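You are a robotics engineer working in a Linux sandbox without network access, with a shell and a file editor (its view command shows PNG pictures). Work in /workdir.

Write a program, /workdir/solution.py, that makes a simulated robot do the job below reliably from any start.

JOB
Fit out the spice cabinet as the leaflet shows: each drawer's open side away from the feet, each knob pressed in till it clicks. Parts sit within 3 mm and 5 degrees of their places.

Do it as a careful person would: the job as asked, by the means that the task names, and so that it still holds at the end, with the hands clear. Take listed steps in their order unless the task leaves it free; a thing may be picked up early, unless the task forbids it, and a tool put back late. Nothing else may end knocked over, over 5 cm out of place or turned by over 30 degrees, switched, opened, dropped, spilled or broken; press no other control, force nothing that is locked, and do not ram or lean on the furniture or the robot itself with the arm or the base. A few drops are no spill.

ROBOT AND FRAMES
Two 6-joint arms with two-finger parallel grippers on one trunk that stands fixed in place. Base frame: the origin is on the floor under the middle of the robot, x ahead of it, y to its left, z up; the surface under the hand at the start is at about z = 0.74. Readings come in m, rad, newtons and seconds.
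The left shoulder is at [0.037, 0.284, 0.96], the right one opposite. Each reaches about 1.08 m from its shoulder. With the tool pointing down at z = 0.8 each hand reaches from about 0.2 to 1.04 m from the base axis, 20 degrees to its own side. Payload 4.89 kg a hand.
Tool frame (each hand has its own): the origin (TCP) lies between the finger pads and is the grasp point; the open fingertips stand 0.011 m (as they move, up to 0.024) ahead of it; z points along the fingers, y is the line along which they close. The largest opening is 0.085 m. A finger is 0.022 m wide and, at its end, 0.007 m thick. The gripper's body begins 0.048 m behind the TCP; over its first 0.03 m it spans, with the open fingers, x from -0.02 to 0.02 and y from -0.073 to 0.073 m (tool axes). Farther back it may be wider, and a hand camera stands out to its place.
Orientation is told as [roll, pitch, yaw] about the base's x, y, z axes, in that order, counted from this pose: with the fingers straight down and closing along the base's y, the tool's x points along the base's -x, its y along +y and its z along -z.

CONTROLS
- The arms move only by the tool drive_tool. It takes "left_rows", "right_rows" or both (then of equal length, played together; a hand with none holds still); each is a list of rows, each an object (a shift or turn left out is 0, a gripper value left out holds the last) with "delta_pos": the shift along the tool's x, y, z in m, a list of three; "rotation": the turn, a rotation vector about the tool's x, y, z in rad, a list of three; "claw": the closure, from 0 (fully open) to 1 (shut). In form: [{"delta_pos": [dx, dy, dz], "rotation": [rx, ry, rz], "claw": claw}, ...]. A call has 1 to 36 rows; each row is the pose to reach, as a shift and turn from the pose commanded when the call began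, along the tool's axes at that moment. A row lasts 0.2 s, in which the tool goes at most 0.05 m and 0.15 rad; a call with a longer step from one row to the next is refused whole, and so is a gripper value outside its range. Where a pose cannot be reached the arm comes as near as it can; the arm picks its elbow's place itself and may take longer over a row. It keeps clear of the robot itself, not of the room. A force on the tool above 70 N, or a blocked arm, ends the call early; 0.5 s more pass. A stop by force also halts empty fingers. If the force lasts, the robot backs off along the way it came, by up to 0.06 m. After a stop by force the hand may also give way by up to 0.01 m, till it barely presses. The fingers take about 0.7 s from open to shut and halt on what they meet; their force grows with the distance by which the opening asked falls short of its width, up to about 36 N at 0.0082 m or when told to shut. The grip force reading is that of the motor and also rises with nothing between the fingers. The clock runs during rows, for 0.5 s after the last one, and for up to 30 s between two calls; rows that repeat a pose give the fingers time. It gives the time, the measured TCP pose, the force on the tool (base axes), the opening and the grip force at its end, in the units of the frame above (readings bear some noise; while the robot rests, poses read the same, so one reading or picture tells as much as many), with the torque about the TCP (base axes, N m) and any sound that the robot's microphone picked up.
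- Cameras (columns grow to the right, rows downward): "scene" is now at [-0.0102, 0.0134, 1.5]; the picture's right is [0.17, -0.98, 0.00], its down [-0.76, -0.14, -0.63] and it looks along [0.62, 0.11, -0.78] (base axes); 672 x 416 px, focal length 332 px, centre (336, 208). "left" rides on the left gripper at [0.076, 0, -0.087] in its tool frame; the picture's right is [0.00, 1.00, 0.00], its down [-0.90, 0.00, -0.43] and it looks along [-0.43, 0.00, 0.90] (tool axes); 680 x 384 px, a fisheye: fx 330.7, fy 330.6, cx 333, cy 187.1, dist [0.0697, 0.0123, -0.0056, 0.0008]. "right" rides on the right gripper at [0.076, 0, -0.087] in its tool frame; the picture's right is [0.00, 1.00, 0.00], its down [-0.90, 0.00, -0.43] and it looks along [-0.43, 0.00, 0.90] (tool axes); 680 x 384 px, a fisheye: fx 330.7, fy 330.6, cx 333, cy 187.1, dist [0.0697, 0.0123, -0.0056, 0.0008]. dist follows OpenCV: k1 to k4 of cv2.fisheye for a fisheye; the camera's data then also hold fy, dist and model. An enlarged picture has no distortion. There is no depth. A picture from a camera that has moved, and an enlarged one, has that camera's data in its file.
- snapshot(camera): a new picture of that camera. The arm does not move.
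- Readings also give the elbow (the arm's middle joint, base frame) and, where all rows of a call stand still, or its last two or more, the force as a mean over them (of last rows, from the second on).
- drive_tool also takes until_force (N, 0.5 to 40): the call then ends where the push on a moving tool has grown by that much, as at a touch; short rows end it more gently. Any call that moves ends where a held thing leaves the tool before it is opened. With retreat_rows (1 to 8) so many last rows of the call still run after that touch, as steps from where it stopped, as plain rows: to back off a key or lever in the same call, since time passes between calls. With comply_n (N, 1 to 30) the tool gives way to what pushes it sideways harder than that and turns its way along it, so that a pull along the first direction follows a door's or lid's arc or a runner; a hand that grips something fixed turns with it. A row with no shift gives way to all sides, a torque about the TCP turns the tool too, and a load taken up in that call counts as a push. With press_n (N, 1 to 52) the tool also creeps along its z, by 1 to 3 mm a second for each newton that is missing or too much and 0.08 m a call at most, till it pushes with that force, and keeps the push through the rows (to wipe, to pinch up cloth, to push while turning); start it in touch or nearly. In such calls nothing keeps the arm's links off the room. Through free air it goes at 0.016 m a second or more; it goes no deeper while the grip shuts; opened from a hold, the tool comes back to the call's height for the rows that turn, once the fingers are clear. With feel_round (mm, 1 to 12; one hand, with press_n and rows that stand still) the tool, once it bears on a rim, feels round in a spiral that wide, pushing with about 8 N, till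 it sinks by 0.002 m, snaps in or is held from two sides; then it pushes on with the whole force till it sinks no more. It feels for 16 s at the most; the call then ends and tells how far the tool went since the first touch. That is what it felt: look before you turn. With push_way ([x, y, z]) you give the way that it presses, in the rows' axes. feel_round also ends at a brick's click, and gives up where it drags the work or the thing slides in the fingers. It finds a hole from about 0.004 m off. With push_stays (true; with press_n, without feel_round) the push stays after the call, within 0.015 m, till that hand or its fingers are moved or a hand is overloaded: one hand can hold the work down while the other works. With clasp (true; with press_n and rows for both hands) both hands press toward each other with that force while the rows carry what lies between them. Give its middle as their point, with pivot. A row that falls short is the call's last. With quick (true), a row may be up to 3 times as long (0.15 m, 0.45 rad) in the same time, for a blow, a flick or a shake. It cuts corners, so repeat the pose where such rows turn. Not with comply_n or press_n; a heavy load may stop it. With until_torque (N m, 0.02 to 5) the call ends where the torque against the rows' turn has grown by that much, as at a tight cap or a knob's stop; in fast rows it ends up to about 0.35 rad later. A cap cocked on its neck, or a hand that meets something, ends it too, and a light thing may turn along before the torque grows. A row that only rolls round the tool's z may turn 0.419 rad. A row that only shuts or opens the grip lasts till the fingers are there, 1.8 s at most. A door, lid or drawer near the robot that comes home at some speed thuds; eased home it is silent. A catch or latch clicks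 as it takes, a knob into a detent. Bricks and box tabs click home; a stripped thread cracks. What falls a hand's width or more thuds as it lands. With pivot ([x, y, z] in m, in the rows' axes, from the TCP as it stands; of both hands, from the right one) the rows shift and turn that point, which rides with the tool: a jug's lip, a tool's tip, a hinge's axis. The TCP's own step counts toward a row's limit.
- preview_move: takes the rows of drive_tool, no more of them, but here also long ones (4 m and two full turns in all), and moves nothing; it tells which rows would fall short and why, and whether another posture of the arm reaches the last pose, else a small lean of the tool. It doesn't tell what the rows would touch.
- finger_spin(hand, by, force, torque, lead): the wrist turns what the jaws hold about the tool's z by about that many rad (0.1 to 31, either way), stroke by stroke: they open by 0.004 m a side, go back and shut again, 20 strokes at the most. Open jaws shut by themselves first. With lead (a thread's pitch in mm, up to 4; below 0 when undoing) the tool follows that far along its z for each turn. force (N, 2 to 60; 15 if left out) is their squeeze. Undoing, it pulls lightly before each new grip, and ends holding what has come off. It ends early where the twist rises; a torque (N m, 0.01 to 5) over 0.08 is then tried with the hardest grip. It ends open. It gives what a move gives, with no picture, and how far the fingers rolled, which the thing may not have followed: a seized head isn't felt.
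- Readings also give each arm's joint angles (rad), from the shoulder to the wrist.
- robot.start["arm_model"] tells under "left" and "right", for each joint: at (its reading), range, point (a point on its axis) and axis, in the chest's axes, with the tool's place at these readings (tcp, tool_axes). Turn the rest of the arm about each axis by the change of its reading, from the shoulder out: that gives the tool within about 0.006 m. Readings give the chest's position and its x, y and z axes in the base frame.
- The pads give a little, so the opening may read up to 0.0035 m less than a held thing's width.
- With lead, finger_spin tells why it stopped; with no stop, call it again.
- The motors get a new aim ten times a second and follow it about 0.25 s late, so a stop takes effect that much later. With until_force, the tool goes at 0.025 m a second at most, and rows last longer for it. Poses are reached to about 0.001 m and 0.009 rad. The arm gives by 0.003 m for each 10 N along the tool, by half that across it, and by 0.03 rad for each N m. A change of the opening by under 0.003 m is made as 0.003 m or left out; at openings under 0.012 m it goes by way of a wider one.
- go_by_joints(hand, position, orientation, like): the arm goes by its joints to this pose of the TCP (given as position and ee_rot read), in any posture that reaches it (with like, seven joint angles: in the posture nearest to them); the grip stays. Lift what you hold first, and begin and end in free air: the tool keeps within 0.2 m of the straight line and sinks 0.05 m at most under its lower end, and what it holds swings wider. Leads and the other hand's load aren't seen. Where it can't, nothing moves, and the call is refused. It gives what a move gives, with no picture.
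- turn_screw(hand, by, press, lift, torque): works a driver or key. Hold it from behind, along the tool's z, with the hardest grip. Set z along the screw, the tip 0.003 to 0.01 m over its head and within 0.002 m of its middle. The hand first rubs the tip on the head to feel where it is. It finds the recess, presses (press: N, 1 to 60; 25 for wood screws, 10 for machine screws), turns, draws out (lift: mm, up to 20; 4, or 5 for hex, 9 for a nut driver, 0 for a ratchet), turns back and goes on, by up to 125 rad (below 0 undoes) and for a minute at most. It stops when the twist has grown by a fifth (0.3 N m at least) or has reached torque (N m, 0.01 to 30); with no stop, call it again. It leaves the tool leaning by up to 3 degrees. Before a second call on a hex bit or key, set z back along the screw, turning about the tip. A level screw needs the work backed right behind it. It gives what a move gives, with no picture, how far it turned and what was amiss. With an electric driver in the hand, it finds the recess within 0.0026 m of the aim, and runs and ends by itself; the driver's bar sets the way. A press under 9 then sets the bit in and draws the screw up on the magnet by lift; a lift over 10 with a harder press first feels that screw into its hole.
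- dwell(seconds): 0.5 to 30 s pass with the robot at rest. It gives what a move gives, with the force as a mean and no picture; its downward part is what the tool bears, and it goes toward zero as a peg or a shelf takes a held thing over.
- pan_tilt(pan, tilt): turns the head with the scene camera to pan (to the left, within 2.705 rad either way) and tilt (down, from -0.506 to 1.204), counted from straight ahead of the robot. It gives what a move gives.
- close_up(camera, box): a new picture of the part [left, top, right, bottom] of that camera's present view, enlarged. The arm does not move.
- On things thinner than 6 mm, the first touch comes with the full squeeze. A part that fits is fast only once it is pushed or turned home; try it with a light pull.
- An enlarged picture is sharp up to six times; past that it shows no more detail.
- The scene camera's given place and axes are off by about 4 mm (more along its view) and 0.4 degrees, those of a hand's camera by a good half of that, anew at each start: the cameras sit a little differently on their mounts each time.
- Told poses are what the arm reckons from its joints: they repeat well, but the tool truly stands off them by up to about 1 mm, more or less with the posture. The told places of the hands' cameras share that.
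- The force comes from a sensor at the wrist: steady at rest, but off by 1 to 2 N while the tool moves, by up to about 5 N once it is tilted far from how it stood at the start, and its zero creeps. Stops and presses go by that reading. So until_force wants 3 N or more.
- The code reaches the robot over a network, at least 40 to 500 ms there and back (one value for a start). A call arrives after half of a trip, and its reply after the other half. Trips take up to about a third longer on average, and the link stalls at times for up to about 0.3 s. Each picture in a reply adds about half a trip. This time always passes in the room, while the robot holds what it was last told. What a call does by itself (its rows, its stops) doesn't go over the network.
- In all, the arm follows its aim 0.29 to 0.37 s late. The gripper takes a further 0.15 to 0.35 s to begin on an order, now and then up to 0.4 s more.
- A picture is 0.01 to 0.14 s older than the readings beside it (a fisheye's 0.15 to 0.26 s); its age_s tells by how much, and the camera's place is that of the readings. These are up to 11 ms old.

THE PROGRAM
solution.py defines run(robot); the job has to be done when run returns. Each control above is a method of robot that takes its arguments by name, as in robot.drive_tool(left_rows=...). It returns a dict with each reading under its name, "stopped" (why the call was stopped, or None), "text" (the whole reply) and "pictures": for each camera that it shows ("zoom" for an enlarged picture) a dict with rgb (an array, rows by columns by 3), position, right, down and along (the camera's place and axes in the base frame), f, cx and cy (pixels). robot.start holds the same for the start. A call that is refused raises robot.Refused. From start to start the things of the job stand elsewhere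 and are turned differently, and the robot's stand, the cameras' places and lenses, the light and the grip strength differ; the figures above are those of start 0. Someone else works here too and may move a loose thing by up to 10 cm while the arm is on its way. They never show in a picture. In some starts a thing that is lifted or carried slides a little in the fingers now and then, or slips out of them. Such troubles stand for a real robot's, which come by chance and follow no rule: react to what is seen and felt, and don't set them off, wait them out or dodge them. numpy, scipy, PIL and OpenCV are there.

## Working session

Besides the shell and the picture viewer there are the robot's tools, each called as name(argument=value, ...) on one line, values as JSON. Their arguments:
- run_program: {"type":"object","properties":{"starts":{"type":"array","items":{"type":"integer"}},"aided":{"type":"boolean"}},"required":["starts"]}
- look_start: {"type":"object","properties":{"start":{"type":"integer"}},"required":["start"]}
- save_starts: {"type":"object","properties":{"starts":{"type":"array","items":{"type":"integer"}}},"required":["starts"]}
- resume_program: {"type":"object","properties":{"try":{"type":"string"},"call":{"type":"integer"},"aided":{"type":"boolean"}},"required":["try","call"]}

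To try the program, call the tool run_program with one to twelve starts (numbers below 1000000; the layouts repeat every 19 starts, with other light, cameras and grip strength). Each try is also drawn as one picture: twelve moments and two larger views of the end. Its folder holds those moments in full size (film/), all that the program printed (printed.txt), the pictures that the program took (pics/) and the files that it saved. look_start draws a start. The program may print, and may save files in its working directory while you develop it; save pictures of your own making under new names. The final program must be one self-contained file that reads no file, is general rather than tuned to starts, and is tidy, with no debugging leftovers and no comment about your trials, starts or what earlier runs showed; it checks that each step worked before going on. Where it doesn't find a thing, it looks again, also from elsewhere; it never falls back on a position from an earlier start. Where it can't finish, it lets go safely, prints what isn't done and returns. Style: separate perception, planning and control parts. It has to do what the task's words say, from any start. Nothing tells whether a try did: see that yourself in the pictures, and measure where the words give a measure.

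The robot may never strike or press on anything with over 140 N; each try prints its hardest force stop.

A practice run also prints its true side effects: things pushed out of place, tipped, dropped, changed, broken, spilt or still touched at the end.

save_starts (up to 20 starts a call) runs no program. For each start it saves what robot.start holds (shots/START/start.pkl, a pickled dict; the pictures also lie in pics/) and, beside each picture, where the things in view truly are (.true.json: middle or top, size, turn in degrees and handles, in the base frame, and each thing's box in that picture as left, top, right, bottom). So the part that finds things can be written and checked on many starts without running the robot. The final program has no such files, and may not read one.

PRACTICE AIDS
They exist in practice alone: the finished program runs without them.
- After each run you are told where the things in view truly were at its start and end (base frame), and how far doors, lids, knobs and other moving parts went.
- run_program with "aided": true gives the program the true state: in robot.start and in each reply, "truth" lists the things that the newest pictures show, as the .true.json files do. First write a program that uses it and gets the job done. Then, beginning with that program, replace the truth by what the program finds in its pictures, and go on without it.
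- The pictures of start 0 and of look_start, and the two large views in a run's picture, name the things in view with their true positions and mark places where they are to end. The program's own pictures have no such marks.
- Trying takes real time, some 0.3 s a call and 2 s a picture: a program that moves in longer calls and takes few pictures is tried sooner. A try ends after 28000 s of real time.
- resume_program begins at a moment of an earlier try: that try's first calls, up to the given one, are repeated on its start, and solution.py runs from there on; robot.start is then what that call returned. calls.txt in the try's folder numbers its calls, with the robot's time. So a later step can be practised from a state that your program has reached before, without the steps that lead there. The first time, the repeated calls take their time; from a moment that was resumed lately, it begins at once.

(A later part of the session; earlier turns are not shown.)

```bash
cd /workdir; cat tr.sh; W=170 ./tr.sh 019_start4 | head -120
```

```text
#!/bin/bash
# tr.sh run [from] [to] : compact trace
awk -v a=${2:-0} -v b=${3:-99999} '{ if (match($0,/^\[[0-9]+\]/)) n=substr($0,2,RLENGTH-2)+0; if (n>=a && n<=b) print }' runs/$1/trace.txt | grep -v "glide f1[02] \|^      \(gone\|new\) knob" | cut -c1-${W:-260}
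[24]    pressed 0.4
[24] calibrated left [631.5,0.2,825.7] [-0.5,-0.8,-0.9] [-0.28  0.38  0.6 ]
[40]    pressed 0.3
[40] calibrated right [629.8,0.0,824.7] [0.0,-3.1,1.3] [-0.19  0.06  0.09]
[59]  update 59s 
      new long drawer [481.0,305.0,787.0] tilt0.2 b0.78 ~long spice d e[1.7,0.7,0.5] tilt0 dyaw-179.4 
      new medium drawer [611.0,219.0,787.0] tilt1.4 b0.82 ~medium spice e[-0.4,0.8,0.4] tilt0 dyaw-0.2 
      new medium drawer [626.0,343.0,787.0] tilt0.7 b0.80 ~medium spice e[1.0,2.9,-0.5] tilt0 dyaw179.4 
      new small drawer [727.0,274.0,785.0] tilt1.3 b0.81 ~small spice  e[2.1,-1.4,-1.8] tilt0 dyaw-0.8 
      new small drawer [728.0,369.0,785.0] tilt2.8 b0.76 ~small spice  e[3.2,0.6,-1.7] tilt0 dyaw-0.5 
      new small drawer [808.0,80.0,782.0] tilt14.9 b0.84 ~small spice  e[-0.4,1.6,-1.7] tilt15 dyaw-1.7 
      new partition [595.0,-205.0,781.0] tilt179.2 b0.79 ~partition e[-0.1,-0.1,-2.6] tilt0 dyaw-179.9 
      new one-groove shelf [677.0,-276.0,782.0] tilt0.7 b0.89 ~one-groove s e[1.6,-1.4,-1.5] tilt0 dyaw0.6 
      new partition [595.0,-275.0,781.0] tilt0.5 b0.80 ~partition e[0.1,-0.3,-3.0] tilt0 dyaw179.9 
      new one-groove shelf [738.0,-276.0,784.0] tilt0.6 b0.86 ~three-groove e[2.5,-1.4,-0.0] tilt0 dyaw-179.5 
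      new partition [599.0,-347.0,788.0] tilt0.8 b0.74 ~partition e[4.4,-1.9,4.0] tilt0 dyaw179.7 
[59] bearings [630.7,0.1,825.2] ['[-0.9,-0.1,-0.5]', '[0.9,0.1,0.5]'] ['mat', 'leaflet', 'rack', 'holder', 'holder', 'holder', 'holder', 'holder']
[59] ATTEMPT one-groove shelf [602.7,0.3,825.2] cpu64
[63]  update 4s 
[63]  refine True one-groove shelf [677.0,-275.0,782.0] tilt0.2 b0.93 ~one-groove s e[2.2,-0.3,-1.5] tilt0 dyaw-0.0
[63]  take right c0.0 w10 pick0(cam+0.0) place0 rel0.0
[68]    taken gap9.9 refit [-1.9,0.4,0.5][0.6,-0.5,0.1] off [0.5,0.0,-0.1][0.0,-0.1,0.0]
[73]    align left [1.3,1.4,1.0][-0.1,0.0,0.2] sup0.73 n 263
[73]    align right [0.9,-0.6,-0.2][0.0,0.0,-0.5] sup1.00 n 132
[73]    align scene [-0.2,0.0,0.2][0.0,0.0,0.0] sup0.97 n 174
[73]    align left [-0.0,0.1,0.1][-0.0,0.0,0.0] sup0.75 n 263
[73]    in_hand [0.4,-1.1,-1.9][-0.3,-0.9,-0.3] one-groove shelf [603.0,1.0,896.0] tilt1.2 b0.78 ~one-groove s e[0.5,-0.4,0.9] tilt1 dyaw0.4 ['0.78', '0.93', '0.60']
[89]    feel True 15 ..-1>-0.1,-0.0,0.4 ..-1>0.2,-0.0,0.3 ..-1>-0.1,-0.1,0.6 ..-1>-0.5,-0.1,0.8 ..-1>-0.1,-0.1,0.9 ..-1>-0.1,-0.0,0.9 ..-1>-0.8,-0.3,1.2 ..-1>-0.8,-0.2,0.
[96]    pressed -0.2
[100]    inspect one-groove shelf [603.0,-1.0,790.0] tilt0.0 b0.88 ~one-groove s e[0.6,-1.1,0.2] tilt0 dyaw-0.5 [-0.3,-1.5,0.0][0.0,-0.0,-0.2]
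[100] ATTEMPT three-groove shelf [658.9,0.0,825.2] cpu70
[105]  update 3s 
[105]  refine True three-groove shelf [736.0,-276.0,784.0] tilt0.1 b0.97 ~three-groove e[1.2,-0.8,-0.3] tilt0 dyaw-0.1
[105]  take right c0.0 w10 pick0(cam+0.0) place0 rel0.0
[112]    taken gap9.9 refit [-1.9,0.6,0.5][0.4,-0.6,-0.0] off [-0.5,0.0,0.4][0.0,0.3,0.0]
[117]    align left [1.0,0.7,1.0][-0.1,0.0,0.3] sup0.72 n 255
[117]    align right [1.2,-0.3,0.2][-0.0,0.0,-0.4] sup0.99 n 141
[117]    align scene [-0.0,-0.0,-0.1][-0.0,0.0,0.0] sup0.91 n 162
[117]    align left [-0.0,0.1,0.0][-0.0,0.0,0.0] sup0.72 n 255
[117]    in_hand [0.9,-1.1,0.2][-0.6,-0.2,-0.2] three-groove shelf [660.0,1.0,896.0] tilt0.5 b0.86 ~three-groove e[0.9,-0.2,0.2] tilt0 dyaw0.4 ['0.73', '0.97', '0.76']
[133]    feel True 15 ..-1>0.1,0.0,-0.0 ..-1>0.1,-0.1,-0.1 ..-1>0.2,-0.0,-0.1 ..-1>0.2,0.0,-0.1 ..-1>0.3,0.0,0.3 ..-1>0.5,-0.1,0.4 ..-1>0.1,0.0,0.3 ..-1>0.1,-0.0,0.4 ..-1
[140]    pressed -0.2
[142]    inspect three-groove shelf [658.0,0.0,790.0] tilt0.0 b0.99 ~three-groove e[-0.3,0.2,0.2] tilt0 dyaw0.1 [-1.4,0.1,0.0][-0.0,-0.0,0.3]
[142] ATTEMPT partition [631.1,0.2,825.2] cpu75
[146]  update 6s 
[146]  refine True partition [594.0,-346.0,785.0] tilt1.2 b0.74 ~partition e[-0.9,-0.7,1.0] tilt0 dyaw-176.6
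[146]  take right c0.0 w6 pick1(cam-0.0) place0 rel0.0
[152]    taken gap6.1 refit [0.4,-0.5,0.2][0.3,0.2,-3.0] off [-0.1,0.0,-0.4][-0.0,0.1,0.0]
[158]    align left [1.3,0.7,0.7][-0.1,0.0,0.2] sup0.76 n 252
[158]    align right [-0.6,0.1,-0.1][0.0,0.0,-0.4] sup0.99 n 168
[158]    align scene [-0.1,0.0,0.1][0.0,-0.0,0.0] sup0.98 n 273
[158]    align left [0.0,0.1,0.0][-0.0,0.0,-0.0] sup0.77 n 252
[158]    in_hand [-1.0,-0.1,0.2][-0.3,1.6,-0.8] partition [629.0,1.0,895.0] tilt1.6 b0.98 ~partition e[0.5,0.5,1.1] tilt1 dyaw-179.9 ['0.98', '0.72', '0.85']
[178]    feel True 17 ..-1>-0.6,-0.0,-0.0 ..-1>-0.6,-0.1,-0.2 ..-1>-0.7,-0.2,-0.0 ..-1>-0.9,-0.2,0.1 ..-1>-0.7,-0.5,0.5 ..-1>-0.6,-0.4,2.0 ..-1>-0.8,-0.5,4.6 +1..>-1.0,-0
[185]    pressed -0.2
[187]    inspect partition [630.0,1.0,790.0] tilt0.0 b0.99 ~partition e[0.3,1.0,0.2] tilt0 dyaw-179.1 [-0.7,0.7,0.0][-0.0,-0.0,0.1]
[187] ATTEMPT partition [686.8,-32.0,825.2] cpu82
[191]  update 2s
[191]  refine True partition [596.0,-276.0,785.0] tilt0.8 b0.87 ~partition e[1.3,-0.8,1.1] tilt0 dyaw-178.2
[191]  take right c0.0 w6 pick1(cam-0.0) place0 rel0.0
[199]    taken gap6.1 refit [-1.3,-0.3,-0.2][0.9,-0.1,-1.6] off [0.6,0.0,0.2][-0.0,-0.1,0.0]
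[204]    align left [-0.4,4.2,2.7][-0.1,0.1,0.3] sup0.83 n 178
[204]    align right [0.8,1.2,-0.2][-0.0,-0.0,-0.2] sup0.98 n 91
[204]    align scene [0.3,-0.1,-0.1][-0.0,-0.0,0.0] sup0.97 n 172
[204]    align left [-0.1,0.4,0.2][-0.0,0.0,0.0] sup0.82 n 178
[204]    in_hand [0.7,-1.9,-0.6][-0.4,0.1,-0.3] partition [685.0,-32.0,896.0] tilt0.6 b0.93 ~partition e[0.2,0.0,1.9] tilt1 dyaw180.0 ['0.93', '0.96', '0.77']
[223]    feel True 16 ..-1>0.3,0.2,0.7 ..-1>0.1,0.3,0.8 ..-1>0.0,0.3,0.3 ..-1>-0.5,-0.0,0.2 ..-1>-0.3,0.3,0.6 ..-1>-0.7,0.3,2.6 ..-1>-1.0,0.5,3.2 +1..>-2.6,0.6,1.2 ..-1>-
[230]    pressed -0.3
[232]    inspect partition [685.0,-33.0,790.0] tilt0.0 b0.98 ~partition e[-1.1,-1.1,0.2] tilt0 dyaw-0.5 [-2.0,-1.0,0.0][0.0,-0.0,-0.3]
[232] ATTEMPT partition [687.1,31.9,825.2] cpu86
[236]  update 3s 
[236]  refine True partition [596.0,-205.0,784.0] tilt179.6 b0.84 ~partition e[0.5,-0.3,0.2] tilt0 dyaw-178.2
[236]  take right c0.0 w6 pick0(cam-0.0) place0 rel0.0
[241]    taken gap6.1 refit [-0.4,-0.8,0.0][-0.1,-0.3,-1.5] off [-0.3,0.0,0.1][0.0,0.0,0.0]
[247]    align left [-0.4,4.5,3.0][-0.1,0.0,0.8] sup0.80 n 153
[247]    align right [-0.5,-0.5,-0.7][0.0,-0.0,-0.2] sup1.00 n 100
[247]    align scene [0.4,0.0,-0.2][0.0,-0.0,-0.0] sup0.96 n 172
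[247]    align left [-0.0,0.6,0.2][-0.0,0.0,0.0] sup0.80 n 153
[247]    in_hand [-0.8,-0.5,5.1][-0.5,1.9,-0.7] partition [685.0,33.0,890.0] tilt178.1 b0.87 ~partition e[0.2,0.6,1.0] tilt1 dyaw-179.6 ['0.87', '0.91', '0.77']
[252]    align left [-0.6,4.0,2.5][-0.1,0.0,0.4] sup0.82 n 152
[252]    align right [-0.6,-0.3,-0.7][0.0,-0.0,-0.2] sup0.98 n 101
[252]    align scene [0.5,0.0,-0.3][0.0,-0.0,-0.0] sup0.98 n 171
[252]    align left [-0.1,0.4,0.2][-0.0,0.0,0.0] sup0.87 n 152
[252]    in_hand [-0.7,0.1,-0.1][-0.1,0.1,-0.2] partition [687.0,31.0,895.0] tilt179.7 b0.87 ~partition e[-0.2,0.4,1.1] tilt1 dyaw-178.9 ['0.87', '0.88', '0.81']
[269]    feel True 15 ..-1>-0.4,0.1,0.2 ..-1>-0.6,0.1,0.2 ..-1>-0.8,0.3,0.0 ..-1>-0.6,0.3,0.2 ..-1>-0.2,0.0,0.3 ..-1>-0.3,0.5,0.5 ..-1>-0.3,0.2,0.5 ..-1>-0.6,-0.2,0.2 ..-
[276]    pressed -0.2
[279]    inspect partition [687.0,30.0,790.0] tilt0.0 b0.95 ~partition e[2.4,-1.7,0.2] tilt0 dyaw-179.5 [0.3,-1.6,0.0][0.0,0.0,-0.3]
[279] ATTEMPT small drawer [686.8,-64.2,834.2] cpu91
[283]  update 1s
[283]  refine True small drawer [809.0,78.0,785.0] tilt15.0 b0.85 ~small spice  e[0.8,0.3,0.9] tilt15 dyaw-1.5 [0.78, -0.02]
[283]  take left c1.3 w51 pick0(cam-0.0) place15 rel23.0
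[288]    taken gap50.9 refit [0.7,0.6,0.4][-0.1,0.3,0.3] off [-0.5,0.0,-0.1][-0.0,-0.2,-0.0]
[293]    align right [2.4,-2.3,1.5][0.0,-0.0,-0.3] sup0.97 n 134
[293]    align left [0.3,-2.2,-0.7][0.0,-0.0,0.2] sup0.96 n 98
[293]    align scene [0.5,0.0,-0.3][0.0,-0.0,-0.0] sup0.89 n 151
[293]    align right [-0.1,-0.1,0.1][0.0,-0.0,-0.0] sup0.97 n 134
[293]    in_hand [0.3,-1.0,0.7][-0.2,0.2,-0.1] small drawer [689.0,-66.0,877.0] tilt0.3 b0.96 ~small spice  e[1.2,-0.2,-0.1] tilt0 dyaw0.4 ['0.96', '0.86', '0.95']
[298]    align right [2.4,-1.9,1.3][0.0,-0.0,-0.2] sup0.96 n 134
[298]    align left [0.8,-1.9,-0.8][0.0,-0.0,0.2] sup0.96 n 98
[298]    align scene [0.6,0.0,-0.3][0.0,-0.0,0.0] sup0.90 n 152
[298]    align right [0.0,-0.1,0.1][0.0,-0.0,-0.0] sup0.96 n 134
[298]    in_hand [0.5,0.1,0.0][-0.0,0.1,-0.1] small drawer [687.0,-64.0,879.0] tilt0.4 b0.86 ~small spice  e[1.2,-0.4,0.8] tilt1 dyaw-0.1 ['0.83', '0.78', '0.95']
[315]    feel True 15 ..-1>-0.5,-0.2,-0.2 ..-1>-0.3,0.3,-0.5 ..-1>-0.8,0.2,-0.6 ..-1>-0.8,-0.1,-0.2 ..-1>-0.7,0.1,-0.1 ..-1>-0.5,0.1,0.2 ..-1>-0.8,0.2,0.4 ..-1>-0.7,-0.1,
[322]    pressed 0.3
[326]    inspect small drawer [687.0,-64.0,796.0] tilt0.0 b0.98 ~small spice  e[1.3,0.3,0.7] tilt0 dyaw0.7 [0.4,0.5,0.0][-0.0,0.0,-0.1]
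[326] ATTEMPT small drawer [687.4,63.8,834.2] cpu94
[331]  update 1s
[331]  refine True small drawer [725.0,275.0,789.0] tilt0.2 b0.89 ~small spice  e[0.2,0.0,2.4] tilt0 dyaw0.4 [0.7, -0.01]
[331]  take left c1.0 w60 pick0(cam-0.0) place0 rel8.0
[336]    taken gap60.8 refit [1.4,1.0,-1.0][0.2,0.5,-0.7] off [-0.1,0.0,-0.1][0.0,-0.1,0.0]
[341]    align right [2.9,-0.4,0.9][-0.0,-0.0,-0.2] sup0.93 n 144
[341]    align left [0.1,-1.3,-0.3][0.0,-0.0,0.2] sup0.98 n 50
[341]    align scene [0.3,-0.0,-0.4][-0.0,-0.0,-0.0] sup0.91 n 129
[341]    align right [0.1,0.0,-0.0][-0.0,-0.0,-0.0] sup0.94 n 144
[341]    in_hand [-1.1,0.5,7.3][-0.1,-1.5,0.4] small drawer [690.0,63.0,871.0] tilt1.7 b0.95 ~small spice  e[1.5,-0.5,0.3] tilt2 dyaw-0.5 ['0.95', '0.89', '0.95']
[346]    align right [2.7,-1.3,1.2][-0.0,-0.1,-0.6] sup0.97 n 152
[346]    align left [0.2,-1.0,-0.2][-0.0,-0.0,0.2] sup1.00 n 52
[346]    align scene [0.5,-0.1,-0.5][-0.0,-0.0,0.0] sup0.95 n 129
[346]    align right [-0.0,-0.0,0.0][-0.0,-0.0,-0.0] sup0.97 n 152
[346]    in_hand [-0.1,-0.2,0.3][-0.1,-0.0,0.2] small drawer [687.0,63.0,878.0] tilt0.2 b0.94 ~small spice  e[1.2,-0.5,0.2] tilt0 dyaw-0.3 ['0.94', '0.92', '0.94']
```

```bash
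cd /workdir; W=200 ./tr.sh 019_start4 500 | grep -v "align\|update" | cut -c1-190; echo ======; W=200 ./tr.sh 019_start5 60 | grep -v "align\|update\|inspect\|pressed\|feel True" | cut -c1-170
```

```text
[503]  refine True long drawer [479.0,304.0,788.0] tilt1.0 b0.88 ~long spice d e[-0.2,-0.2,1.3] tilt0 dyaw-1.3 [0.6, 0.11]
[503]  take left c1.2 w51 pick1(cam-0.0) place0 rel23.0
[509]    taken gap50.9 refit [-0.4,-0.2,-0.4][0.3,-0.4,0.4] off [0.1,0.0,-0.1][0.0,-0.0,0.0]
[515]    in_hand [0.3,1.0,6.5][0.2,0.4,-0.0] long drawer [576.0,1.0,872.0] tilt0.3 b0.84 ~long spice d e[0.3,-0.6,1.3] tilt0 dyaw0.0 ['0.81', '0.90', '0.79']
[520]    in_hand [-0.1,-0.0,0.1][0.1,0.1,-0.0] long drawer [575.0,0.0,878.0] tilt0.4 b0.81 ~long spice d e[0.3,0.4,1.1] tilt0 dyaw0.5 ['0.69', '0.86', '0.79']
[538]    feel True 15 ..-1>-0.2,-0.2,-0.3 ..-1>0.3,0.0,-0.4 ..-1>0.3,0.1,-0.4 ..-1>0.5,-0.0,0.1 ..-1>0.3,-0.4,-0.2 ..-1>-0.0,0.0,-0.1 ..-1>-0.1,0.0,0.2 ..-1>-0.3,-0.4,0.5 ..-1>-0.6,-0.6,0.8 
[545]    pressed 0.2
[547]    inspect long drawer [576.0,1.0,796.0] tilt0.1 b0.96 ~long spice d e[1.6,-0.3,0.8] tilt0 dyaw-0.6 [0.3,0.4,0.1][-0.1,0.0,-0.4]
[547] ATTEMPT knob [687.4,-63.5,855.8] cpu107
[554]  refine True knob [491.0,-174.0,759.0] tilt102.9 b0.72 ~peg knob e[0.9,-0.2,-1.6] tilt102 dyaw52.3
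[554]  take right c0.3 w21 pick2(cam+0.0) place12 rel0.0
[559]    taken gap20.8 refit [0.3,-1.7,1.8][-0.1,2.1,-0.9] off [-0.2,0.0,0.1][0.0,-0.2,0.0]
[561]    in_hand [-0.4,-1.8,0.6][-0.1,1.0,0.4] knob [680.0,-281.0,785.0] tilt92.1 b0.90 ~peg knob e[2.3,0.5,-1.1] tilt93 dyaw21.5 ['0.90']
[565]    put down knob [679.0,-280.0,758.0] tilt93.2 b1.00
[565] ATTEMPT knob [687.4,-63.5,855.8] cpu113
[569]  refine True knob [678.0,-280.0,760.0] tilt93.8 b0.73 ~peg knob e[1.4,1.1,0.4] tilt93 dyaw20.6
[569]  take right c2.8 w21 pick49(cam+0.8) place45 rel3.0
[575]    taken gap20.8 refit [-1.9,-0.5,0.1][-1.2,0.0,-0.0] off [0.2,0.0,0.4][0.0,0.0,0.0]
[578]    carcass True [-0.6,-0.0,0.0][0.0,-0.0,0.1] sup0.97
[581]    in_hand [0.3,-1.9,-0.5][-0.7,-0.9,0.7] knob [689.0,-64.0,864.0] tilt1.3 b0.77 ~peg knob e[1.2,-0.6,-0.3] tilt1 dyaw97.5 ['0.77', '0.00', '0.58']
[590]    feel True 7 ..-1>0.4,-0.1,0.4 ..-1>0.4,-0.1,0.4 ..-1>0.4,0.0,0.2 ..-1>0.2,0.0,0.1 ..-1>0.3,0.5,0.1
[596]    ! drive_tool  ['heard: snap'] t2.1 after lift-off ['[687.0,-64.0,879.0]']
[596]    glide f35 left [0.6,-0.1,12.0] F [-2.4 -2.1 23.8]
[597]    pressed 0.0
[599]    inspect knob [687.0,-65.0,841.0] tilt0.0 b0.98 ~peg knob e[1.2,-1.3,0.2] tilt0 dyaw68.8 [0.2,-1.8,0.0][0.0,0.0,-0.0]
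[599] ATTEMPT knob [686.2,64.5,855.8] cpu118
[604]  refine True knob [607.0,-163.0,760.0] tilt94.2 b0.82 ~peg knob e[0.8,-0.0,-0.4] tilt93 dyaw21.1
[604]  take right c3.4 w21 pick49(cam+0.8) place45 rel3.0
[609]    taken gap20.8 refit [-1.1,0.3,0.5][-1.2,-0.7,-0.3] off [-0.1,0.0,0.3][0.0,-0.1,0.0]
[616]    in_hand [-0.0,-1.0,-1.0][0.3,1.0,-0.3] knob [686.0,64.0,864.0] tilt1.2 b0.83 ~peg knob e[0.2,1.1,-0.2] tilt1 dyaw97.3 ['0.83', '0.87', '0.76']
[627]    feel True 8 ..-1>0.3,-0.5,-0.4 ..-1>0.2,-0.6,-0.0 ..-1>-0.3,-0.4,1.6 ..-1>-1.0,-0.5,5.0 ..-1>-1.5,-0.5,7.3 -1..>0.4,-0.4,1.0
[633]    ! drive_tool  ['heard: snap'] t2.2 after lift-off ['[686.0,64.0,880.0]']
[633]    glide f35 left [0.2,0.1,12.2] F [-3.8 -3.6 23. ]
[634]    pressed 0.2
[637]    inspect knob [686.0,62.0,841.0] tilt0.0 b0.70 ~peg knob e[0.5,-1.9,0.2] tilt0 dyaw-22.8 [0.2,-2.3,0.0][0.0,0.0,0.0]
[637] ATTEMPT knob [687.6,-0.6,855.8] cpu123
[644]  refine True knob [538.0,-331.0,759.0] tilt93.8 b0.74 ~peg knob e[0.2,1.1,-0.8] tilt93 dyaw20.4
[644]  take right c3.1 w21 pick49(cam+0.8) place45 rel3.0
[649]    taken gap20.8 refit [-0.8,-1.2,0.6][-0.7,-0.6,-0.2] off [-0.6,0.0,-0.1][0.0,-0.2,0.0]
[655]    in_hand [1.2,-2.2,-0.4][0.9,0.7,-0.9] knob [687.0,-0.0,864.0] tilt1.4 b0.85 ~peg knob e[2.4,0.7,-0.0] tilt1 dyaw101.9 ['0.85', '0.00', '0.57']
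[668]    feel True 9 ..-1>0.6,0.1,-0.4 ..-1>0.3,0.2,-0.6 ..-1>0.4,0.2,1.5 ..-1>0.3,-0.1,4.1 ..-1>0.3,-0.2,6.1 +1..>-1.6,-0.5,6.4 .+1.>-0.3,-0.3,-0.4
[674]    ! drive_tool  ['heard: snap'] t2.2 after lift-off ['[688.0,-1.0,879.0]']
[674]    glide f35 left [0.8,-0.1,12.1] F [-3.4 -3.4 21.5]
[675]    pressed 0.1
[677]    inspect knob [686.0,0.0,841.0] tilt0.0 b0.99 ~peg knob e[0.0,-0.9,0.2] tilt0 dyaw102.0 [-1.7,0.5,-0.0][-0.0,-0.0,0.0]
[677] ATTEMPT knob [631.5,-47.4,855.8] cpu130
[681]  refine True knob [555.0,-160.0,759.0] tilt93.7 b0.77 ~peg knob e[0.5,-0.2,-1.4] tilt93 dyaw19.8
[681]  take right c3.7 w21 pick49(cam+0.8) place45 rel3.0
[687]    taken gap20.8 refit [-1.0,0.0,1.1][-0.5,-1.1,0.2] off [0.2,0.0,0.4][0.0,0.3,0.0]
[693]    in_hand [-1.5,-1.8,2.2][-0.5,-3.2,0.5] knob [635.0,-46.0,863.0] tilt3.1 b0.86 ~peg knob e[5.1,0.6,-0.6] tilt1 dyaw92.3 ['0.86', '0.00', '0.31']
[698]    in_hand [2.2,-0.2,-4.6][1.2,3.8,-1.2] knob [628.0,-48.0,866.0] tilt4.0 b0.75 ~peg knob e[0.5,0.5,0.7] tilt4 dyaw91.9 ['0.71', '0.00', '0.85']
[703]    in_hand [0.6,0.1,-0.5][-0.5,-0.5,0.5] knob [631.0,-48.0,865.0] tilt0.9 b0.72 ~peg knob e[0.2,0.5,0.6] tilt0 dyaw91.8 ['0.70', '0.00', '0.76']
[730]    feel True 25 ..-1>-0.2,-0.1,-0.2 ..-1>-0.1,0.2,0.9 ..-1>-0.4,-0.1,4.0 ..-1>-0.6,-0.3,6.0 +1..>-2.4,-0.4,6.6 .+1.>-2.4,-2.1,6.8 -1..>-0.8,-2.4,6.5 -1..>0.8,-2.1,6.4 .-1.>1.7,-0.1,6.1
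[736]    ! drive_tool  ['heard: snap'] t2.3 after lift-off ['[631.0,-47.0,879.0]']
[736]    glide f35 left [0.8,0.3,12.1] F [-4.1 -2.1 25.7]
[737]    pressed 0.1
[739]    inspect knob [630.0,-49.0,841.0] tilt0.0 b0.99 ~peg knob e[-0.1,-0.8,0.2] tilt0 dyaw91.1 [-1.5,-1.5,-0.0][0.0,-0.0,-0.0]
[739] ATTEMPT knob [629.7,47.6,855.8] cpu136
[743]  refine True knob [464.0,-19.0,758.0] tilt93.2 b0.78 ~peg knob e[-0.7,0.4,-1.6] tilt93 dyaw20.6
[743]  take right c0.9 w21 pick3(cam-0.1) place3 rel0.0
[750]    taken gap20.3 refit [1.7,1.1,0.6][-0.2,-0.5,-0.0] off [-0.3,0.0,-0.4][0.0,-0.1,0.0]
[752]    in_hand [-0.5,-1.1,0.1][0.0,-0.1,-1.1] knob [522.0,261.0,786.0] tilt93.0 b0.85 ~peg knob e[1.4,0.9,-0.1] tilt94 dyaw18.8 ['0.85']
[756]    put down knob [520.0,260.0,759.0] tilt92.9 b1.00
[756] ATTEMPT knob [629.7,47.6,855.8] cpu141
[762]  refine True knob [520.0,258.0,762.0] tilt93.2 b0.86 ~peg knob e[0.9,-1.0,2.0] tilt93 dyaw19.8
[762]  take left c2.3 w21 pick33(cam-0.5) place60 rel1.5
[768]    taken gap20.8 refit [-1.5,2.7,-2.1][-0.1,-0.1,0.2] off [-0.3,0.0,-0.1][-0.0,-0.2,0.0]
[774]    in_hand [0.3,-1.5,-0.8][0.7,-0.6,1.3] knob [630.0,48.0,865.0] tilt1.8 b0.66 ~peg knob e[-0.3,-0.1,-0.4] tilt0 dyaw94.3 ['0.66', '0.70', '0.29']
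[782]    feel True 7 ..-1>0.6,0.6,-0.6 ..-1>0.5,0.4,-0.1 ..-1>0.2,0.7,0.9 ..-1>0.2,1.8,2.8 .+1-1>-0.1,0.4,1.3
[788]    ! drive_tool  ['heard: snap'] t2.2 after lift-off ['[631.0,48.0,881.0]']
[788]    glide f35 left [0.2,-0.1,12.3] F [-4.3  3.6 25.6]
[789]    pressed 0.3
[791]    inspect knob [630.0,49.0,841.0] tilt0.0 b0.98 ~peg knob e[0.4,0.9,0.2] tilt0 dyaw154.4 [0.6,1.3,0.0][-0.0,0.0,-0.0]
[791] ATTEMPT knob [575.1,0.8,855.9] cpu144
[797]  refine True knob [444.0,-315.0,748.0] tilt71.7 b0.61
[802]  refine True knob [443.0,-319.0,749.0] tilt73.8 b0.58
[802]  take right c4.8 w21 pick35(cam+0.5) place19 rel0.0
[807]    taken gap20.8 refit [0.5,1.4,0.3][-0.1,0.4,1.1] off [-0.3,0.0,-0.3][0.0,0.2,0.0]
[809]    in_hand [0.1,-1.4,1.4][0.0,-2.0,-0.2] knob [681.0,-281.0,783.0] tilt94.9 b0.91 ['0.91']
[813]    put down knob [679.0,-280.0,759.0] tilt92.8 b1.00
[813] ATTEMPT knob [575.1,0.8,855.9] cpu152
[817]  refine True knob [678.0,-280.0,760.0] tilt93.2 b0.78
[817]  take right c2.8 w21 pick48(cam-0.7) place45 rel3.0
[822]    taken gap20.3 refit [0.4,0.9,-0.6][0.7,-0.0,0.6] off [0.2,0.0,-0.0][0.0,0.0,-0.0]
[829]    in_hand [-0.3,-1.1,-1.8][0.5,0.7,0.5] knob [574.0,-1.0,865.0] tilt0.9 b0.95 ['0.95', '1.00', '0.15']
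[838]    feel True 8 ..-1>-0.1,-0.3,0.0 ..-1>-0.3,-0.2,-0.1 ..-1>-0.0,0.6,1.6 ..-1>-0.2,1.3,5.0 ..-1>-0.0,1.6,6.7 .+1.>-0.1,0.1,1.0
[844]    ! drive_tool  ['heard: snap'] t2.3 after lift-off ['[574.0,1.0,879.0]']
[844]    glide f35 left [0.2,0.2,12.0] F [-5.3 -2.1 25.8]
[845]    pressed -0.0
[849]    inspect knob [576.0,-1.0,841.0] tilt0.0 b0.95 [0.6,-1.4,0.0][0.0,0.0,-0.0]
[850] END cpu157
======
      new long drawer [374.0,265.0,787.0] tilt0.1 b0.95 ~long spice d e[-0.7,-0.5,-0.2] tilt0 dyaw179.8 
      new medium drawer [474.0,212.0,787.0] tilt0.2 b0.83 ~medium spice e[-0.8,1.9,0.0] tilt0 dyaw179.8 
      new medium drawer [475.0,341.0,786.0] tilt1.1 b0.84 ~medium spice e[0.2,1.2,-1.4] tilt0 dyaw0.2 
      new small drawer [574.0,274.0,786.0] tilt0.2 b0.80 ~small spice  e[-0.5,-0.5,-0.7] tilt0 dyaw179.9 
      new small drawer [575.0,369.0,787.0] tilt0.4 b0.87 ~small spice  e[0.3,0.9,0.3] tilt0 dyaw-0.1 
      new small drawer [666.0,70.0,777.0] tilt0.6 b0.92 ~small spice  e[-1.0,0.1,-1.1] tilt0 dyaw0.4 
      new partition [443.0,-206.0,787.0] tilt179.1 b0.69 ~partition e[-2.5,-0.8,3.0] tilt0 dyaw0.9 
      new one-groove shelf [524.0,-276.0,784.0] tilt0.2 b0.91 ~one-groove s e[-0.8,-0.9,-0.5] tilt0 dyaw0.4 
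      new partition [445.0,-274.0,783.0] tilt0.2 b0.72 ~partition e[-0.2,1.3,-0.7] tilt0 dyaw-179.5 
      new one-groove shelf [584.0,-273.0,783.0] tilt0.5 b0.90 ~three-groove e[-0.6,1.9,-0.9] tilt0 dyaw-179.6 
      new partition [447.0,-346.0,786.0] tilt2.2 b0.66 ~partition e[1.9,-1.2,2.5] tilt0 dyaw0.1 
[67] bearings [479.5,0.1,825.0] ['[0.1,0.0,-0.5]', '[-0.1,-0.0,0.5]'] ['mat', 'leaflet', 'rack', 'holder', 'holder', 'holder', 'holder', 'holder']
[67] ATTEMPT one-groove shelf [451.5,0.1,825.0] cpu67
[71]  refine True one-groove shelf [524.0,-275.0,784.0] tilt0.1 b0.95 ~one-groove s e[-0.6,0.1,0.0] tilt0 dyaw0.4
[71]  take right c0.1 w10 pick0(cam-0.0) place0 rel0.0
[76]    taken gap10.1 refit [0.1,-0.0,0.3][0.6,0.0,0.0] off [0.4,0.0,0.1][0.0,0.3,0.0]
[81]    in_hand [-0.5,0.0,0.3][-0.3,-0.6,-0.1] one-groove shelf [451.0,-0.0,896.0] tilt0.4 b0.92 ~one-groove s e[0.2,-0.3,0.3] tilt0 dyaw0.2 ['0.90', '1.00', '0.84']
[109] ATTEMPT three-groove shelf [508.0,0.2,825.0] cpu72
[113]  refine True three-groove shelf [585.0,-275.0,784.0] tilt0.4 b0.96 ~three-groove e[-0.3,0.0,-0.3] tilt0 dyaw0.4
[113]  take right c0.0 w10 pick0(cam+0.0) place0 rel0.0
[119]    taken gap10.1 refit [0.4,0.5,0.2][0.4,-0.0,0.0] off [0.1,0.0,0.1][0.0,-0.2,0.0]
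[124]    in_hand [-0.5,-0.1,-0.8][0.0,-0.4,-0.3] three-groove shelf [508.0,0.0,895.0] tilt0.2 b0.89 ~three-groove e[-0.2,0.1,-0.7] tilt0 dyaw0.2 ['0.86', '0.98', '0.80']
[151] ATTEMPT partition [480.1,0.2,825.0] cpu76
[156]  refine True partition [445.0,-345.0,784.0] tilt0.2 b0.95 ~partition e[0.0,0.2,0.1] tilt0 dyaw1.0
[156]  take right c0.2 w6 pick15(cam+0.3) place15 rel0.0
[162]    taken gap6.1 refit [-0.2,-0.4,0.0][0.1,-0.0,-0.5] off [0.1,0.0,-0.2][0.0,0.1,0.0]
[167]    in_hand [-0.1,-0.5,0.0][0.1,0.1,0.2] partition [479.0,1.0,895.0] tilt0.1 b0.95 ~partition e[-0.6,-0.5,0.3] tilt0 dyaw-0.2 ['0.67', '1.00', '0.92']
[193] ATTEMPT partition [536.0,-31.8,825.0] cpu78
[197]  refine True partition [445.0,-275.0,784.0] tilt0.0 b0.96 ~partition e[-0.2,-0.0,0.1] tilt0 dyaw-179.2
[197]  take right c0.2 w6 pick15(cam+0.3) place15 rel0.0
[202]    taken gap6.1 refit [0.3,-0.5,0.2][0.1,0.1,-0.4] off [-0.7,-0.0,0.0][0.0,-0.2,-0.0]
[208]    in_hand [0.1,-0.3,-0.4][-0.1,0.0,-0.2] partition [536.0,-32.0,895.0] tilt0.1 b0.95 ~partition e[0.3,1.2,1.2] tilt0 dyaw-179.9 ['0.77', '0.91', '0.97']
[234] ATTEMPT partition [535.9,32.2,825.0] cpu81
[238]  refine True partition [445.0,-205.0,784.0] tilt179.8 b0.97 ~partition e[-0.1,-0.2,0.1] tilt0 dyaw0.7
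[238]  take right c0.1 w6 pick0(cam-0.0) place0 rel0.0
[244]    taken gap6.1 refit [-0.2,0.2,0.1][0.1,-0.3,-0.3] off [0.5,0.0,0.6][0.0,-0.0,0.0]
[250]    in_hand [0.4,-0.7,-0.2][-0.1,0.3,-0.2] partition [535.0,33.0,896.0] tilt179.6 b0.95 ~partition e[0.2,0.1,0.7] tilt0 dyaw0.2 ['0.91', '0.95', '0.96']
[278] ATTEMPT small drawer [536.0,-63.9,834.0] cpu85
[282]  refine True small drawer [666.0,71.0,779.0] tilt0.3 b0.95 ~small spice  e[-0.5,0.6,1.0] tilt0 dyaw0.6 [0.72, -0.05]
[282]  take left c1.1 w60 pick0(cam+0.0) place0 rel8.0
[287]    taken gap60.8 refit [-0.3,0.6,-0.5][-0.3,-0.1,-0.1] off [-0.1,0.0,0.0][0.0,-0.1,0.0]
[292]    in_hand [-0.3,0.9,6.2][-0.1,-1.1,-0.0] small drawer [536.0,-64.0,872.0] tilt1.0 b0.91 ~small spice  e[-0.8,0.5,0.9] tilt1 dyaw-0.0 ['0.89', '0.85', '0.97']
[297]    in_hand [-0.0,0.2,0.1][-0.0,0.3,-0.0] small drawer [536.0,-63.0,878.0] tilt0.1 b0.97 ~small spice  e[-0.4,0.7,0.4] tilt0 dyaw0.5 ['0.97', '0.84', '0.83']
[323] ATTEMPT small drawer [535.8,64.2,834.0] cpu88
[328]  refine True small drawer [575.0,368.0,788.0] tilt0.3 b0.95 ~small spice  e[-0.3,0.1,0.9] tilt0 dyaw-1.3 [0.72, -0.0]
[328]  take left c1.0 w60 pick0(cam+0.0) place0 rel8.0
[334]    taken gap60.8 refit [0.3,0.9,-0.2][0.2,-0.1,1.0] off [-0.5,0.0,0.1][0.0,0.2,0.0]
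[339]    in_hand [0.3,1.4,0.6][-0.1,0.3,0.1] small drawer [535.0,65.0,878.0] tilt0.6 b0.99 ~small spice  e[-0.4,-0.2,0.4] tilt0 dyaw-0.1 ['0.99', '0.85', '0.90']
[364] ATTEMPT small drawer [535.9,0.2,834.0] cpu90
[368]  refine True small drawer [574.0,276.0,788.0] tilt0.3 b0.93 ~small spice  e[-0.5,1.2,1.1] tilt0 dyaw-0.5 [0.76, -0.02]
[368]  take left c1.1 w51 pick0(cam+0.0) place0 rel17.0
[375]    taken gap50.8 refit [0.6,-0.9,-0.1][-0.1,0.2,0.2] off [-0.1,0.0,-0.2][0.0,0.3,0.0]
[380]    in_hand [0.4,-0.6,0.3][-0.3,0.1,0.2] small drawer [536.0,0.0,877.0] tilt0.4 b1.00 ~small spice  e[-0.3,0.2,0.4] tilt1 dyaw-0.4 ['1.00', '1.00', '0.86']
[406] ATTEMPT medium drawer [479.9,-47.8,834.0] cpu95
[411]  refine True medium drawer [475.0,340.0,788.0] tilt0.2 b0.96 ~medium spice e[-0.0,0.4,0.8] tilt0 dyaw-0.2 [0.7, -0.06]
[411]  take left c1.6 w51 pick0(cam-0.0) place0 rel23.0
[413] MISHAP in take the medium drawer is no longer where it was
[415]  LOOK_ROUND [475.0,340.0,788.0]
      gone medium drawer [486.0,336.0,787.0] tilt0.2 b0.00 
      new medium drawer [568.0,335.0,786.0] tilt0.6 b0.85 ~medium spice e[-0.5,1.0,-0.5] tilt0 dyaw-179.7
[423] ATTEMPT medium drawer [480.0,-47.9,834.0] cpu104
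[427]  refine True medium drawer [569.0,335.0,788.0] tilt0.0 b0.93 ~medium spice e[-0.3,1.1,1.3] tilt0 dyaw0.2 [0.67, -0.07]
[427]  take left c1.4 w51 pick15(cam-0.3) place15 rel23.0
[433]    taken gap50.8 refit [0.1,-0.2,-0.6][-0.1,-0.0,-0.2] off [-0.5,0.0,0.5][0.0,0.1,0.0]
[438]    in_hand [0.4,-0.2,0.1][-0.6,0.1,0.2] medium drawer [480.0,-47.0,880.0] tilt0.7 b1.00 ~medium spice e[-0.5,0.6,0.5] tilt1 dyaw0.2 ['1.00', '0.97', '0.94']
[465] ATTEMPT medium drawer [479.9,48.2,834.0] cpu106
[470]  refine True medium drawer [475.0,211.0,788.0] tilt0.2 b0.91 ~medium spice e[-0.3,0.6,0.8] tilt0 dyaw-0.0 [0.72, -0.07]
[470]  take left c1.1 w51 pick0(cam+0.0) place0 rel17.0
[475]    taken gap50.8 refit [-0.2,-0.1,0.1][-0.4,-0.1,-0.2] off [0.0,0.0,-0.7][0.0,0.0,0.0]
[480]    in_hand [0.2,-0.3,0.4][-0.6,0.2,0.5] medium drawer [479.0,47.0,878.0] tilt0.8 b0.97 ~medium spice e[0.1,0.4,-0.1] tilt1 dyaw-0.5 ['0.97', '0.95', '0.92']
[507] ATTEMPT long drawer [424.0,0.1,834.0] cpu108
[511]  refine True long drawer [375.0,265.0,787.0] tilt0.3 b0.91 ~long spice d e[-0.4,0.0,0.4] tilt0 dyaw-0.1 [0.71, 0.02]
[511]  take left c2.3 w51 pick0(cam+0.0) place0 rel23.0
[517]    taken gap50.8 refit [0.0,0.2,-0.1][-0.1,-0.5,-0.0] off [0.3,0.0,0.4][0.0,0.1,0.0]
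[522]    in_hand [0.5,-0.0,-0.1][-0.1,0.0,-0.3] long drawer [424.0,-0.0,877.0] tilt0.3 b0.96 ~long spice d e[0.4,-0.2,0.2] tilt0 dyaw0.1 ['0.91', '0.96', '0.97']
[549] ATTEMPT knob [536.0,-64.1,855.6] cpu112
[553]  refine True knob [391.0,-331.0,761.0] tilt93.9 b0.95 ~peg knob e[0.1,0.1,1.0] tilt93 dyaw9.8
[553]  take right c2.8 w21 pick49(cam+0.8) place45 rel3.0
[558]    taken gap20.9 refit [-0.2,-0.2,-0.8][0.0,-0.8,0.1] off [-0.6,0.0,-0.0][0.0,-0.2,0.0]
[559]    ! drive_tool stopped in row 6 (right hand): the held thing left the tool; the commanded pose is now the measured one [] t3.1 after lift-off ['[425.0,-301.0,830.0
[559] MISHAP in insert the knob has slipped
[559]  UNLOAD
[562]    carcass True [-0.5,0.2,0.0][-0.0,-0.0,0.1] sup0.93
[562]  LOOK_ROUND [407.0,-301.0,814.0]
[570] ATTEMPT knob [535.5,-63.9,855.6] cpu130
[574]  refine True knob [487.0,-160.0,760.0] tilt93.7 b0.94 ~peg knob e[-0.8,-0.6,0.1] tilt93 dyaw170.8
[574]  take right c4.2 w21 pick34(cam-0.6) place60 rel3.0
[579]    taken gap20.5 refit [1.5,2.0,-0.5][-0.2,0.1,-0.3] off [0.4,-0.0,-0.5][-0.0,-0.0,0.0]
[585]    in_hand [-0.2,-0.4,-2.5][0.1,1.0,0.2] knob [538.0,-63.0,865.0] tilt1.1 b0.81 ~peg knob e[0.5,-0.2,-0.5] tilt0 dyaw63.1 ['0.73', '0.91', '0.57']
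[600]    ! drive_tool  ['heard: snap'] t2.3 after lift-off ['[536.0,-64.0,880.0]']
[600]    glide f35 left [0.0,0.2,12.3] F [-5.8 -3.  28. ]
[603] ATTEMPT knob [534.2,64.2,855.6] cpu133
[607]  refine True knob [338.0,-450.0,749.0] tilt74.3 b0.85
[607]  take right c2.8 w21 pick59(cam+0.9) place15 rel0.0
[614]    taken gap20.9 refit [-0.3,0.2,-0.7][0.8,-0.3,-0.6] off [-0.1,0.0,0.1][0.0,-0.0,0.0]
[621]    in_hand [1.4,-0.9,-1.8][0.1,0.8,-0.0] knob [535.0,66.0,865.0] tilt0.6 b0.89 ['0.85', '0.85', '1.00']
[635]    ! drive_tool  ['heard: snap'] t2.1 after lift-off ['[535.0,65.0,879.0]']
[635]    glide f35 left [0.3,0.3,12.2] F [-3.5 -4.3 27.3]
[639] ATTEMPT knob [536.0,0.1,855.6] cpu137
[644]  refine True knob [383.0,-293.0,761.0] tilt99.1 b0.86 ~peg knob e[-0.3,-0.1,0.1] tilt98 dyaw-4.5
[644]  take right c5.0 w21 pick39(cam+0.6) place60 rel3.0
[649]    taken gap20.9 refit [-0.0,0.3,0.5][-0.0,0.0,0.2] off [0.2,0.0,-0.1][0.0,0.1,0.0]
[655]    in_hand [-0.3,-1.6,0.0][0.1,2.5,-0.1] knob [537.0,-0.0,864.0] tilt2.6 b0.83 ~peg knob e[0.7,-0.0,-0.5] tilt3 dyaw-149.6 ['0.75', '0.95', '0.84']
[660]    in_hand [0.4,0.0,-0.2][-0.0,0.6,0.1] knob [536.0,0.0,864.0] tilt0.5 b0.81 ~peg knob e[0.0,-0.8,-0.6] tilt4 dyaw-149.8 ['0.73', '0.98', '0.78']
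[681]    ! drive_tool  ['heard: snap'] t2.4 after lift-off ['[536.0,1.0,879.0]']
[681]    glide f35 left [0.4,0.4,12.1] F [-6.  -3.9 26.6]
[685] ATTEMPT knob [479.6,-47.6,855.6] cpu141
[691]  refine True knob [441.0,-148.0,761.0] tilt94.0 b0.76 ~peg knob e[-0.0,-0.8,1.2] tilt93 dyaw169.9
[691]  take right c2.8 w21 pick41(cam+0.7) place42 rel2.0
[700]    taken gap20.9 refit [-0.7,0.1,-1.0][-0.3,-0.5,-0.1] off [0.1,0.0,0.9][-0.0,0.1,-0.0]
[702]    in_hand [-0.4,-0.2,0.7][-0.3,2.2,0.3] knob [529.0,-281.0,785.0] tilt90.8 b0.92 ~peg knob e[-0.3,0.2,-0.2] tilt92 dyaw175.8 ['0.92']
[706]    put down knob [529.0,-280.0,762.0] tilt93.0 b1.00
[706] ATTEMPT knob [479.6,-47.6,855.6] cpu147
[710]  refine True knob [532.0,-283.0,758.0] tilt75.0 b0.95 ~peg knob e[0.1,0.3,0.5] tilt76 dyaw58.3
[710]  take right c1.7 w21 pick30(cam-0.5) place45 rel1.5
[716]    taken gap20.9 refit [1.3,-1.1,-0.6][-0.6,-0.7,0.1] off [0.3,0.0,-0.7][0.0,-0.0,0.0]
[722]    in_hand [1.0,-0.3,-0.5][0.7,1.4,0.7] knob [478.0,-48.0,864.0] tilt1.7 b0.80 ~peg knob e[0.4,-0.2,-0.6] tilt1 dyaw81.7 ['0.80', '0.74', '0.23']
[736]    ! drive_tool  ['heard: snap'] t2.1 after lift-off ['[480.0,-47.0,879.0]']
[736]    glide f35 left [0.4,0.5,12.2] F [-7.1 -1.5 30. ]
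[739] ATTEMPT knob [479.6,48.5,855.6] cpu149
[745]  refine True knob [334.0,-93.0,761.0] tilt95.8 b0.80 ~peg knob e[0.1,-0.2,0.9] tilt93 dyaw10.5
[745]  take right c6.9 w30 pick18(cam+0.3) place16 rel0.0
[750]    taken gap29.9 refit [-0.2,-0.2,-0.4][0.8,-0.3,-0.5] off [-0.0,0.0,-0.3][0.0,-0.3,0.0]
[753]    in_hand [-0.5,-1.0,0.6][-2.4,-1.5,-1.6] knob [529.0,-279.0,785.0] tilt89.7 b0.95 ~peg knob e[0.5,0.5,0.2] tilt92 dyaw135.0 ['0.95']
[755]    glide f4 left [-0.1,0.1,1.9] F [ 0.3 -0.1  0.8]
[757]    put down knob [529.0,-280.0,760.0] tilt93.3 b1.00
[757] ATTEMPT knob [479.6,48.5,855.6] cpu157
[761]  refine True knob [404.0,-234.0,760.0] tilt93.4 b0.75 ~peg knob e[0.0,0.2,0.0] tilt93 dyaw10.5
[761]  take left c9.5 w21 pick33(cam+0.5) place60 rel3.0
[771]    taken gap20.9 refit [-0.6,-0.0,0.3][-0.2,-0.0,-0.2] off [-0.4,0.0,-0.2][0.0,0.2,0.0]
[777]    in_hand [-0.1,-1.1,-0.5][-0.8,0.4,1.3] knob [478.0,49.0,864.0] tilt1.3 b0.80 ~peg knob e[-0.1,0.4,-0.1] tilt1 dyaw101.1 ['0.80', '0.80', '0.80']
[791]    ! drive_tool  ['heard: snap'] t2.3 after lift-off ['[480.0,48.0,880.0]']
[791]    glide f35 left [0.7,-0.5,12.0] F [-4.9  0.5 28.7]
[794] ATTEMPT knob [423.6,0.0,855.5] cpu160
[799]  refine True knob [532.0,-286.0,760.0] tilt75.3 b0.96 ~peg knob e[0.0,0.0,1.7] tilt76 dyaw167.9
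[799]  take right c2.9 w21 pick15(cam-0.3) place60 rel0.0
[805]    taken gap20.5 refit [1.0,-0.8,-2.1][0.0,0.3,0.1] off [-0.4,0.0,0.1][-0.0,0.2,-0.0]
[811]    in_hand [-0.1,-0.0,-1.8][0.8,-1.1,1.5] knob [424.0,-0.0,865.0] tilt2.2 b0.85 ~peg knob e[-1.3,0.6,-1.0] tilt2 dyaw134.4 ['0.85', '0.61', '0.90']
[816]    in_hand [0.0,0.6,0.9][-2.2,0.4,-3.9] knob [424.0,1.0,863.0] tilt4.4 b0.83 ~peg knob e[-0.6,0.6,-0.8] tilt1 dyaw134.2 ['0.83', '0.64', '0.21']
[821]    in_hand [0.3,-0.4,0.2][-0.3,0.9,-0.6] knob [423.0,-0.0,864.0] tilt1.2 b0.78 ~peg knob e[-0.6,0.9,-0.7] tilt4 dyaw133.7 ['0.78', '0.63', '0.17']
[844]    ! drive_tool  ['heard: snap'] t2.1 after lift-off ['[425.0,1.0,879.0]']
[844]    glide f35 left [0.8,0.8,12.3] F [-6.9 -6.  31.8]
[849] END cpu165
```

```bash
cd /workdir; for r in 015_start0 015_start2 015_start3 016_start4 016_start5 016_start6 016_start7 016_start8 016_start9 018_start12 018_start4 018_start5 018_start6 018_start7 018_start9 019_start4 019_start5; do echo -n "$r: "; grep "in_hand.*knob \[.*,8[56].\.0\]" runs/$r/trace.txt | sed 's/.*peg knob e\[\([^]]*\)\].*/\1/' | grep -v in_hand | tr '\n' ' '; echo; done; grep -h "feel" runs/01[5-9]*/trace.txt | awk '{print $3,$4}' | sort | uniq -c | sort -k2,2 -k3,3n | tr '\n' ';'
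```

```text
015_start0: 
015_start2: -0.8,1.0,0.0 1.1,0.8,0.2 1.3,1.0,-0.2 0.8,-0.1,-1.4 -0.1,0.6,-1.4 -0.5,-1.0,-0.4 0.5,-0.5,-0.3 0.5,0.1,-0.8 0.8,0.5,-1.3 
015_start3: 
016_start4: 
016_start5: 
016_start6: 
016_start7: -0.2,0.7,0.9 0.5,1.4,0.2 0.3,-0.9,0.4 
016_start8: -0.2,1.3,-0.1 -0.0,1.3,-0.5 -0.1,1.1,-0.6 0.3,1.4,-1.9 0.2,1.1,-0.7 1.2,1.0,-2.3 1.6,-0.6,-0.9 -0.7,0.6,-0.8 
016_start9: 
018_start12: -0.7,1.2,-0.1 -1.4,0.3,-0.1 1.5,1.1,-0.8 -1.5,1.0,0.1 -2.1,1.3,-0.3 -1.4,1.0,-0.5 
018_start4: 3.4,0.4,0.2 3.3,0.0,-0.1 -0.4,0.2,1.2 0.9,-0.9,-1.1 1.9,-1.4,0.6 3.9,0.2,-1.2 4.8,0.7,-0.7 4.5,0.5,-1.1 3.9,1.0,-1.3 3.3,-0.2,-1.5 0.6,-1.0,-0.7 -0.8,-1.6,-0.7 0.9,-0.1,-0.5 
018_start5: 0.0,-0.3,-0.1 -1.4,0.2,-0.2 -0.1,0.1,-0.1 -0.2,-0.8,-0.8 -0.8,-0.4,-0.6 -0.1,0.0,0.3 
018_start6: -0.7,0.2,-0.0 -0.5,0.4,-0.3 -1.8,1.4,0.1 -1.3,-0.4,-0.9 -1.5,-0.1,-1.1 -1.4,0.5,-0.4 -1.3,1.5,-1.0 -1.4,0.6,-1.4 
018_start7: -0.6,-0.7,0.1 -1.0,-0.8,-0.2 -0.2,1.2,0.4 0.6,-0.7,-0.6 0.5,-0.9,0.0 0.2,0.7,-1.7 0.9,1.1,-1.8 0.7,0.1,-0.6 0.4,-0.3,-0.4 
018_start9: 0.4,1.5,-1.0 1.1,1.6,-0.6 0.1,-0.0,0.5 0.8,0.6,0.3 0.9,0.5,-0.7 1.5,1.9,0.2 1.1,1.2,-0.1 1.2,0.9,-0.0 1.0,2.1,-0.8 0.3,0.7,0.0 0.7,0.2,-0.2 0.2,2.1,-1.5 
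019_start4: 1.2,-0.6,-0.3 0.2,1.1,-0.2 2.4,0.7,-0.0 5.1,0.6,-0.6 0.5,0.5,0.7 0.2,0.5,0.6 -0.3,-0.1,-0.4 
019_start5: 0.5,-0.2,-0.5 0.7,-0.0,-0.5 0.0,-0.8,-0.6 0.4,-0.2,-0.6 -0.1,0.4,-0.1 -1.3,0.6,-1.0 -0.6,0.6,-0.8 -0.6,0.9,-0.7 
      1 False 47;      1 False 48;      1 False 49;      2 False 50;      1 False 51;      3 False 53;      4 False 54;      2 False 55;      1 False 56;      1 False 58;      5 True 6;     34 True 7;     31 True 8;      6 True 9;      1 True 10;      2 True 11;      1 True 12;      2 True 13;      1 True 14;    124 True 15;     16 True 16;      8 True 17;      2 True 18;      5 True 19;      1 True 20;      2 True 21;      1 True 24;      1 True 25;      1 True 28;      1 True 30;      2 True 34;      1 True 35;      1 True 36;      1 True 39;      1 True 54;
```

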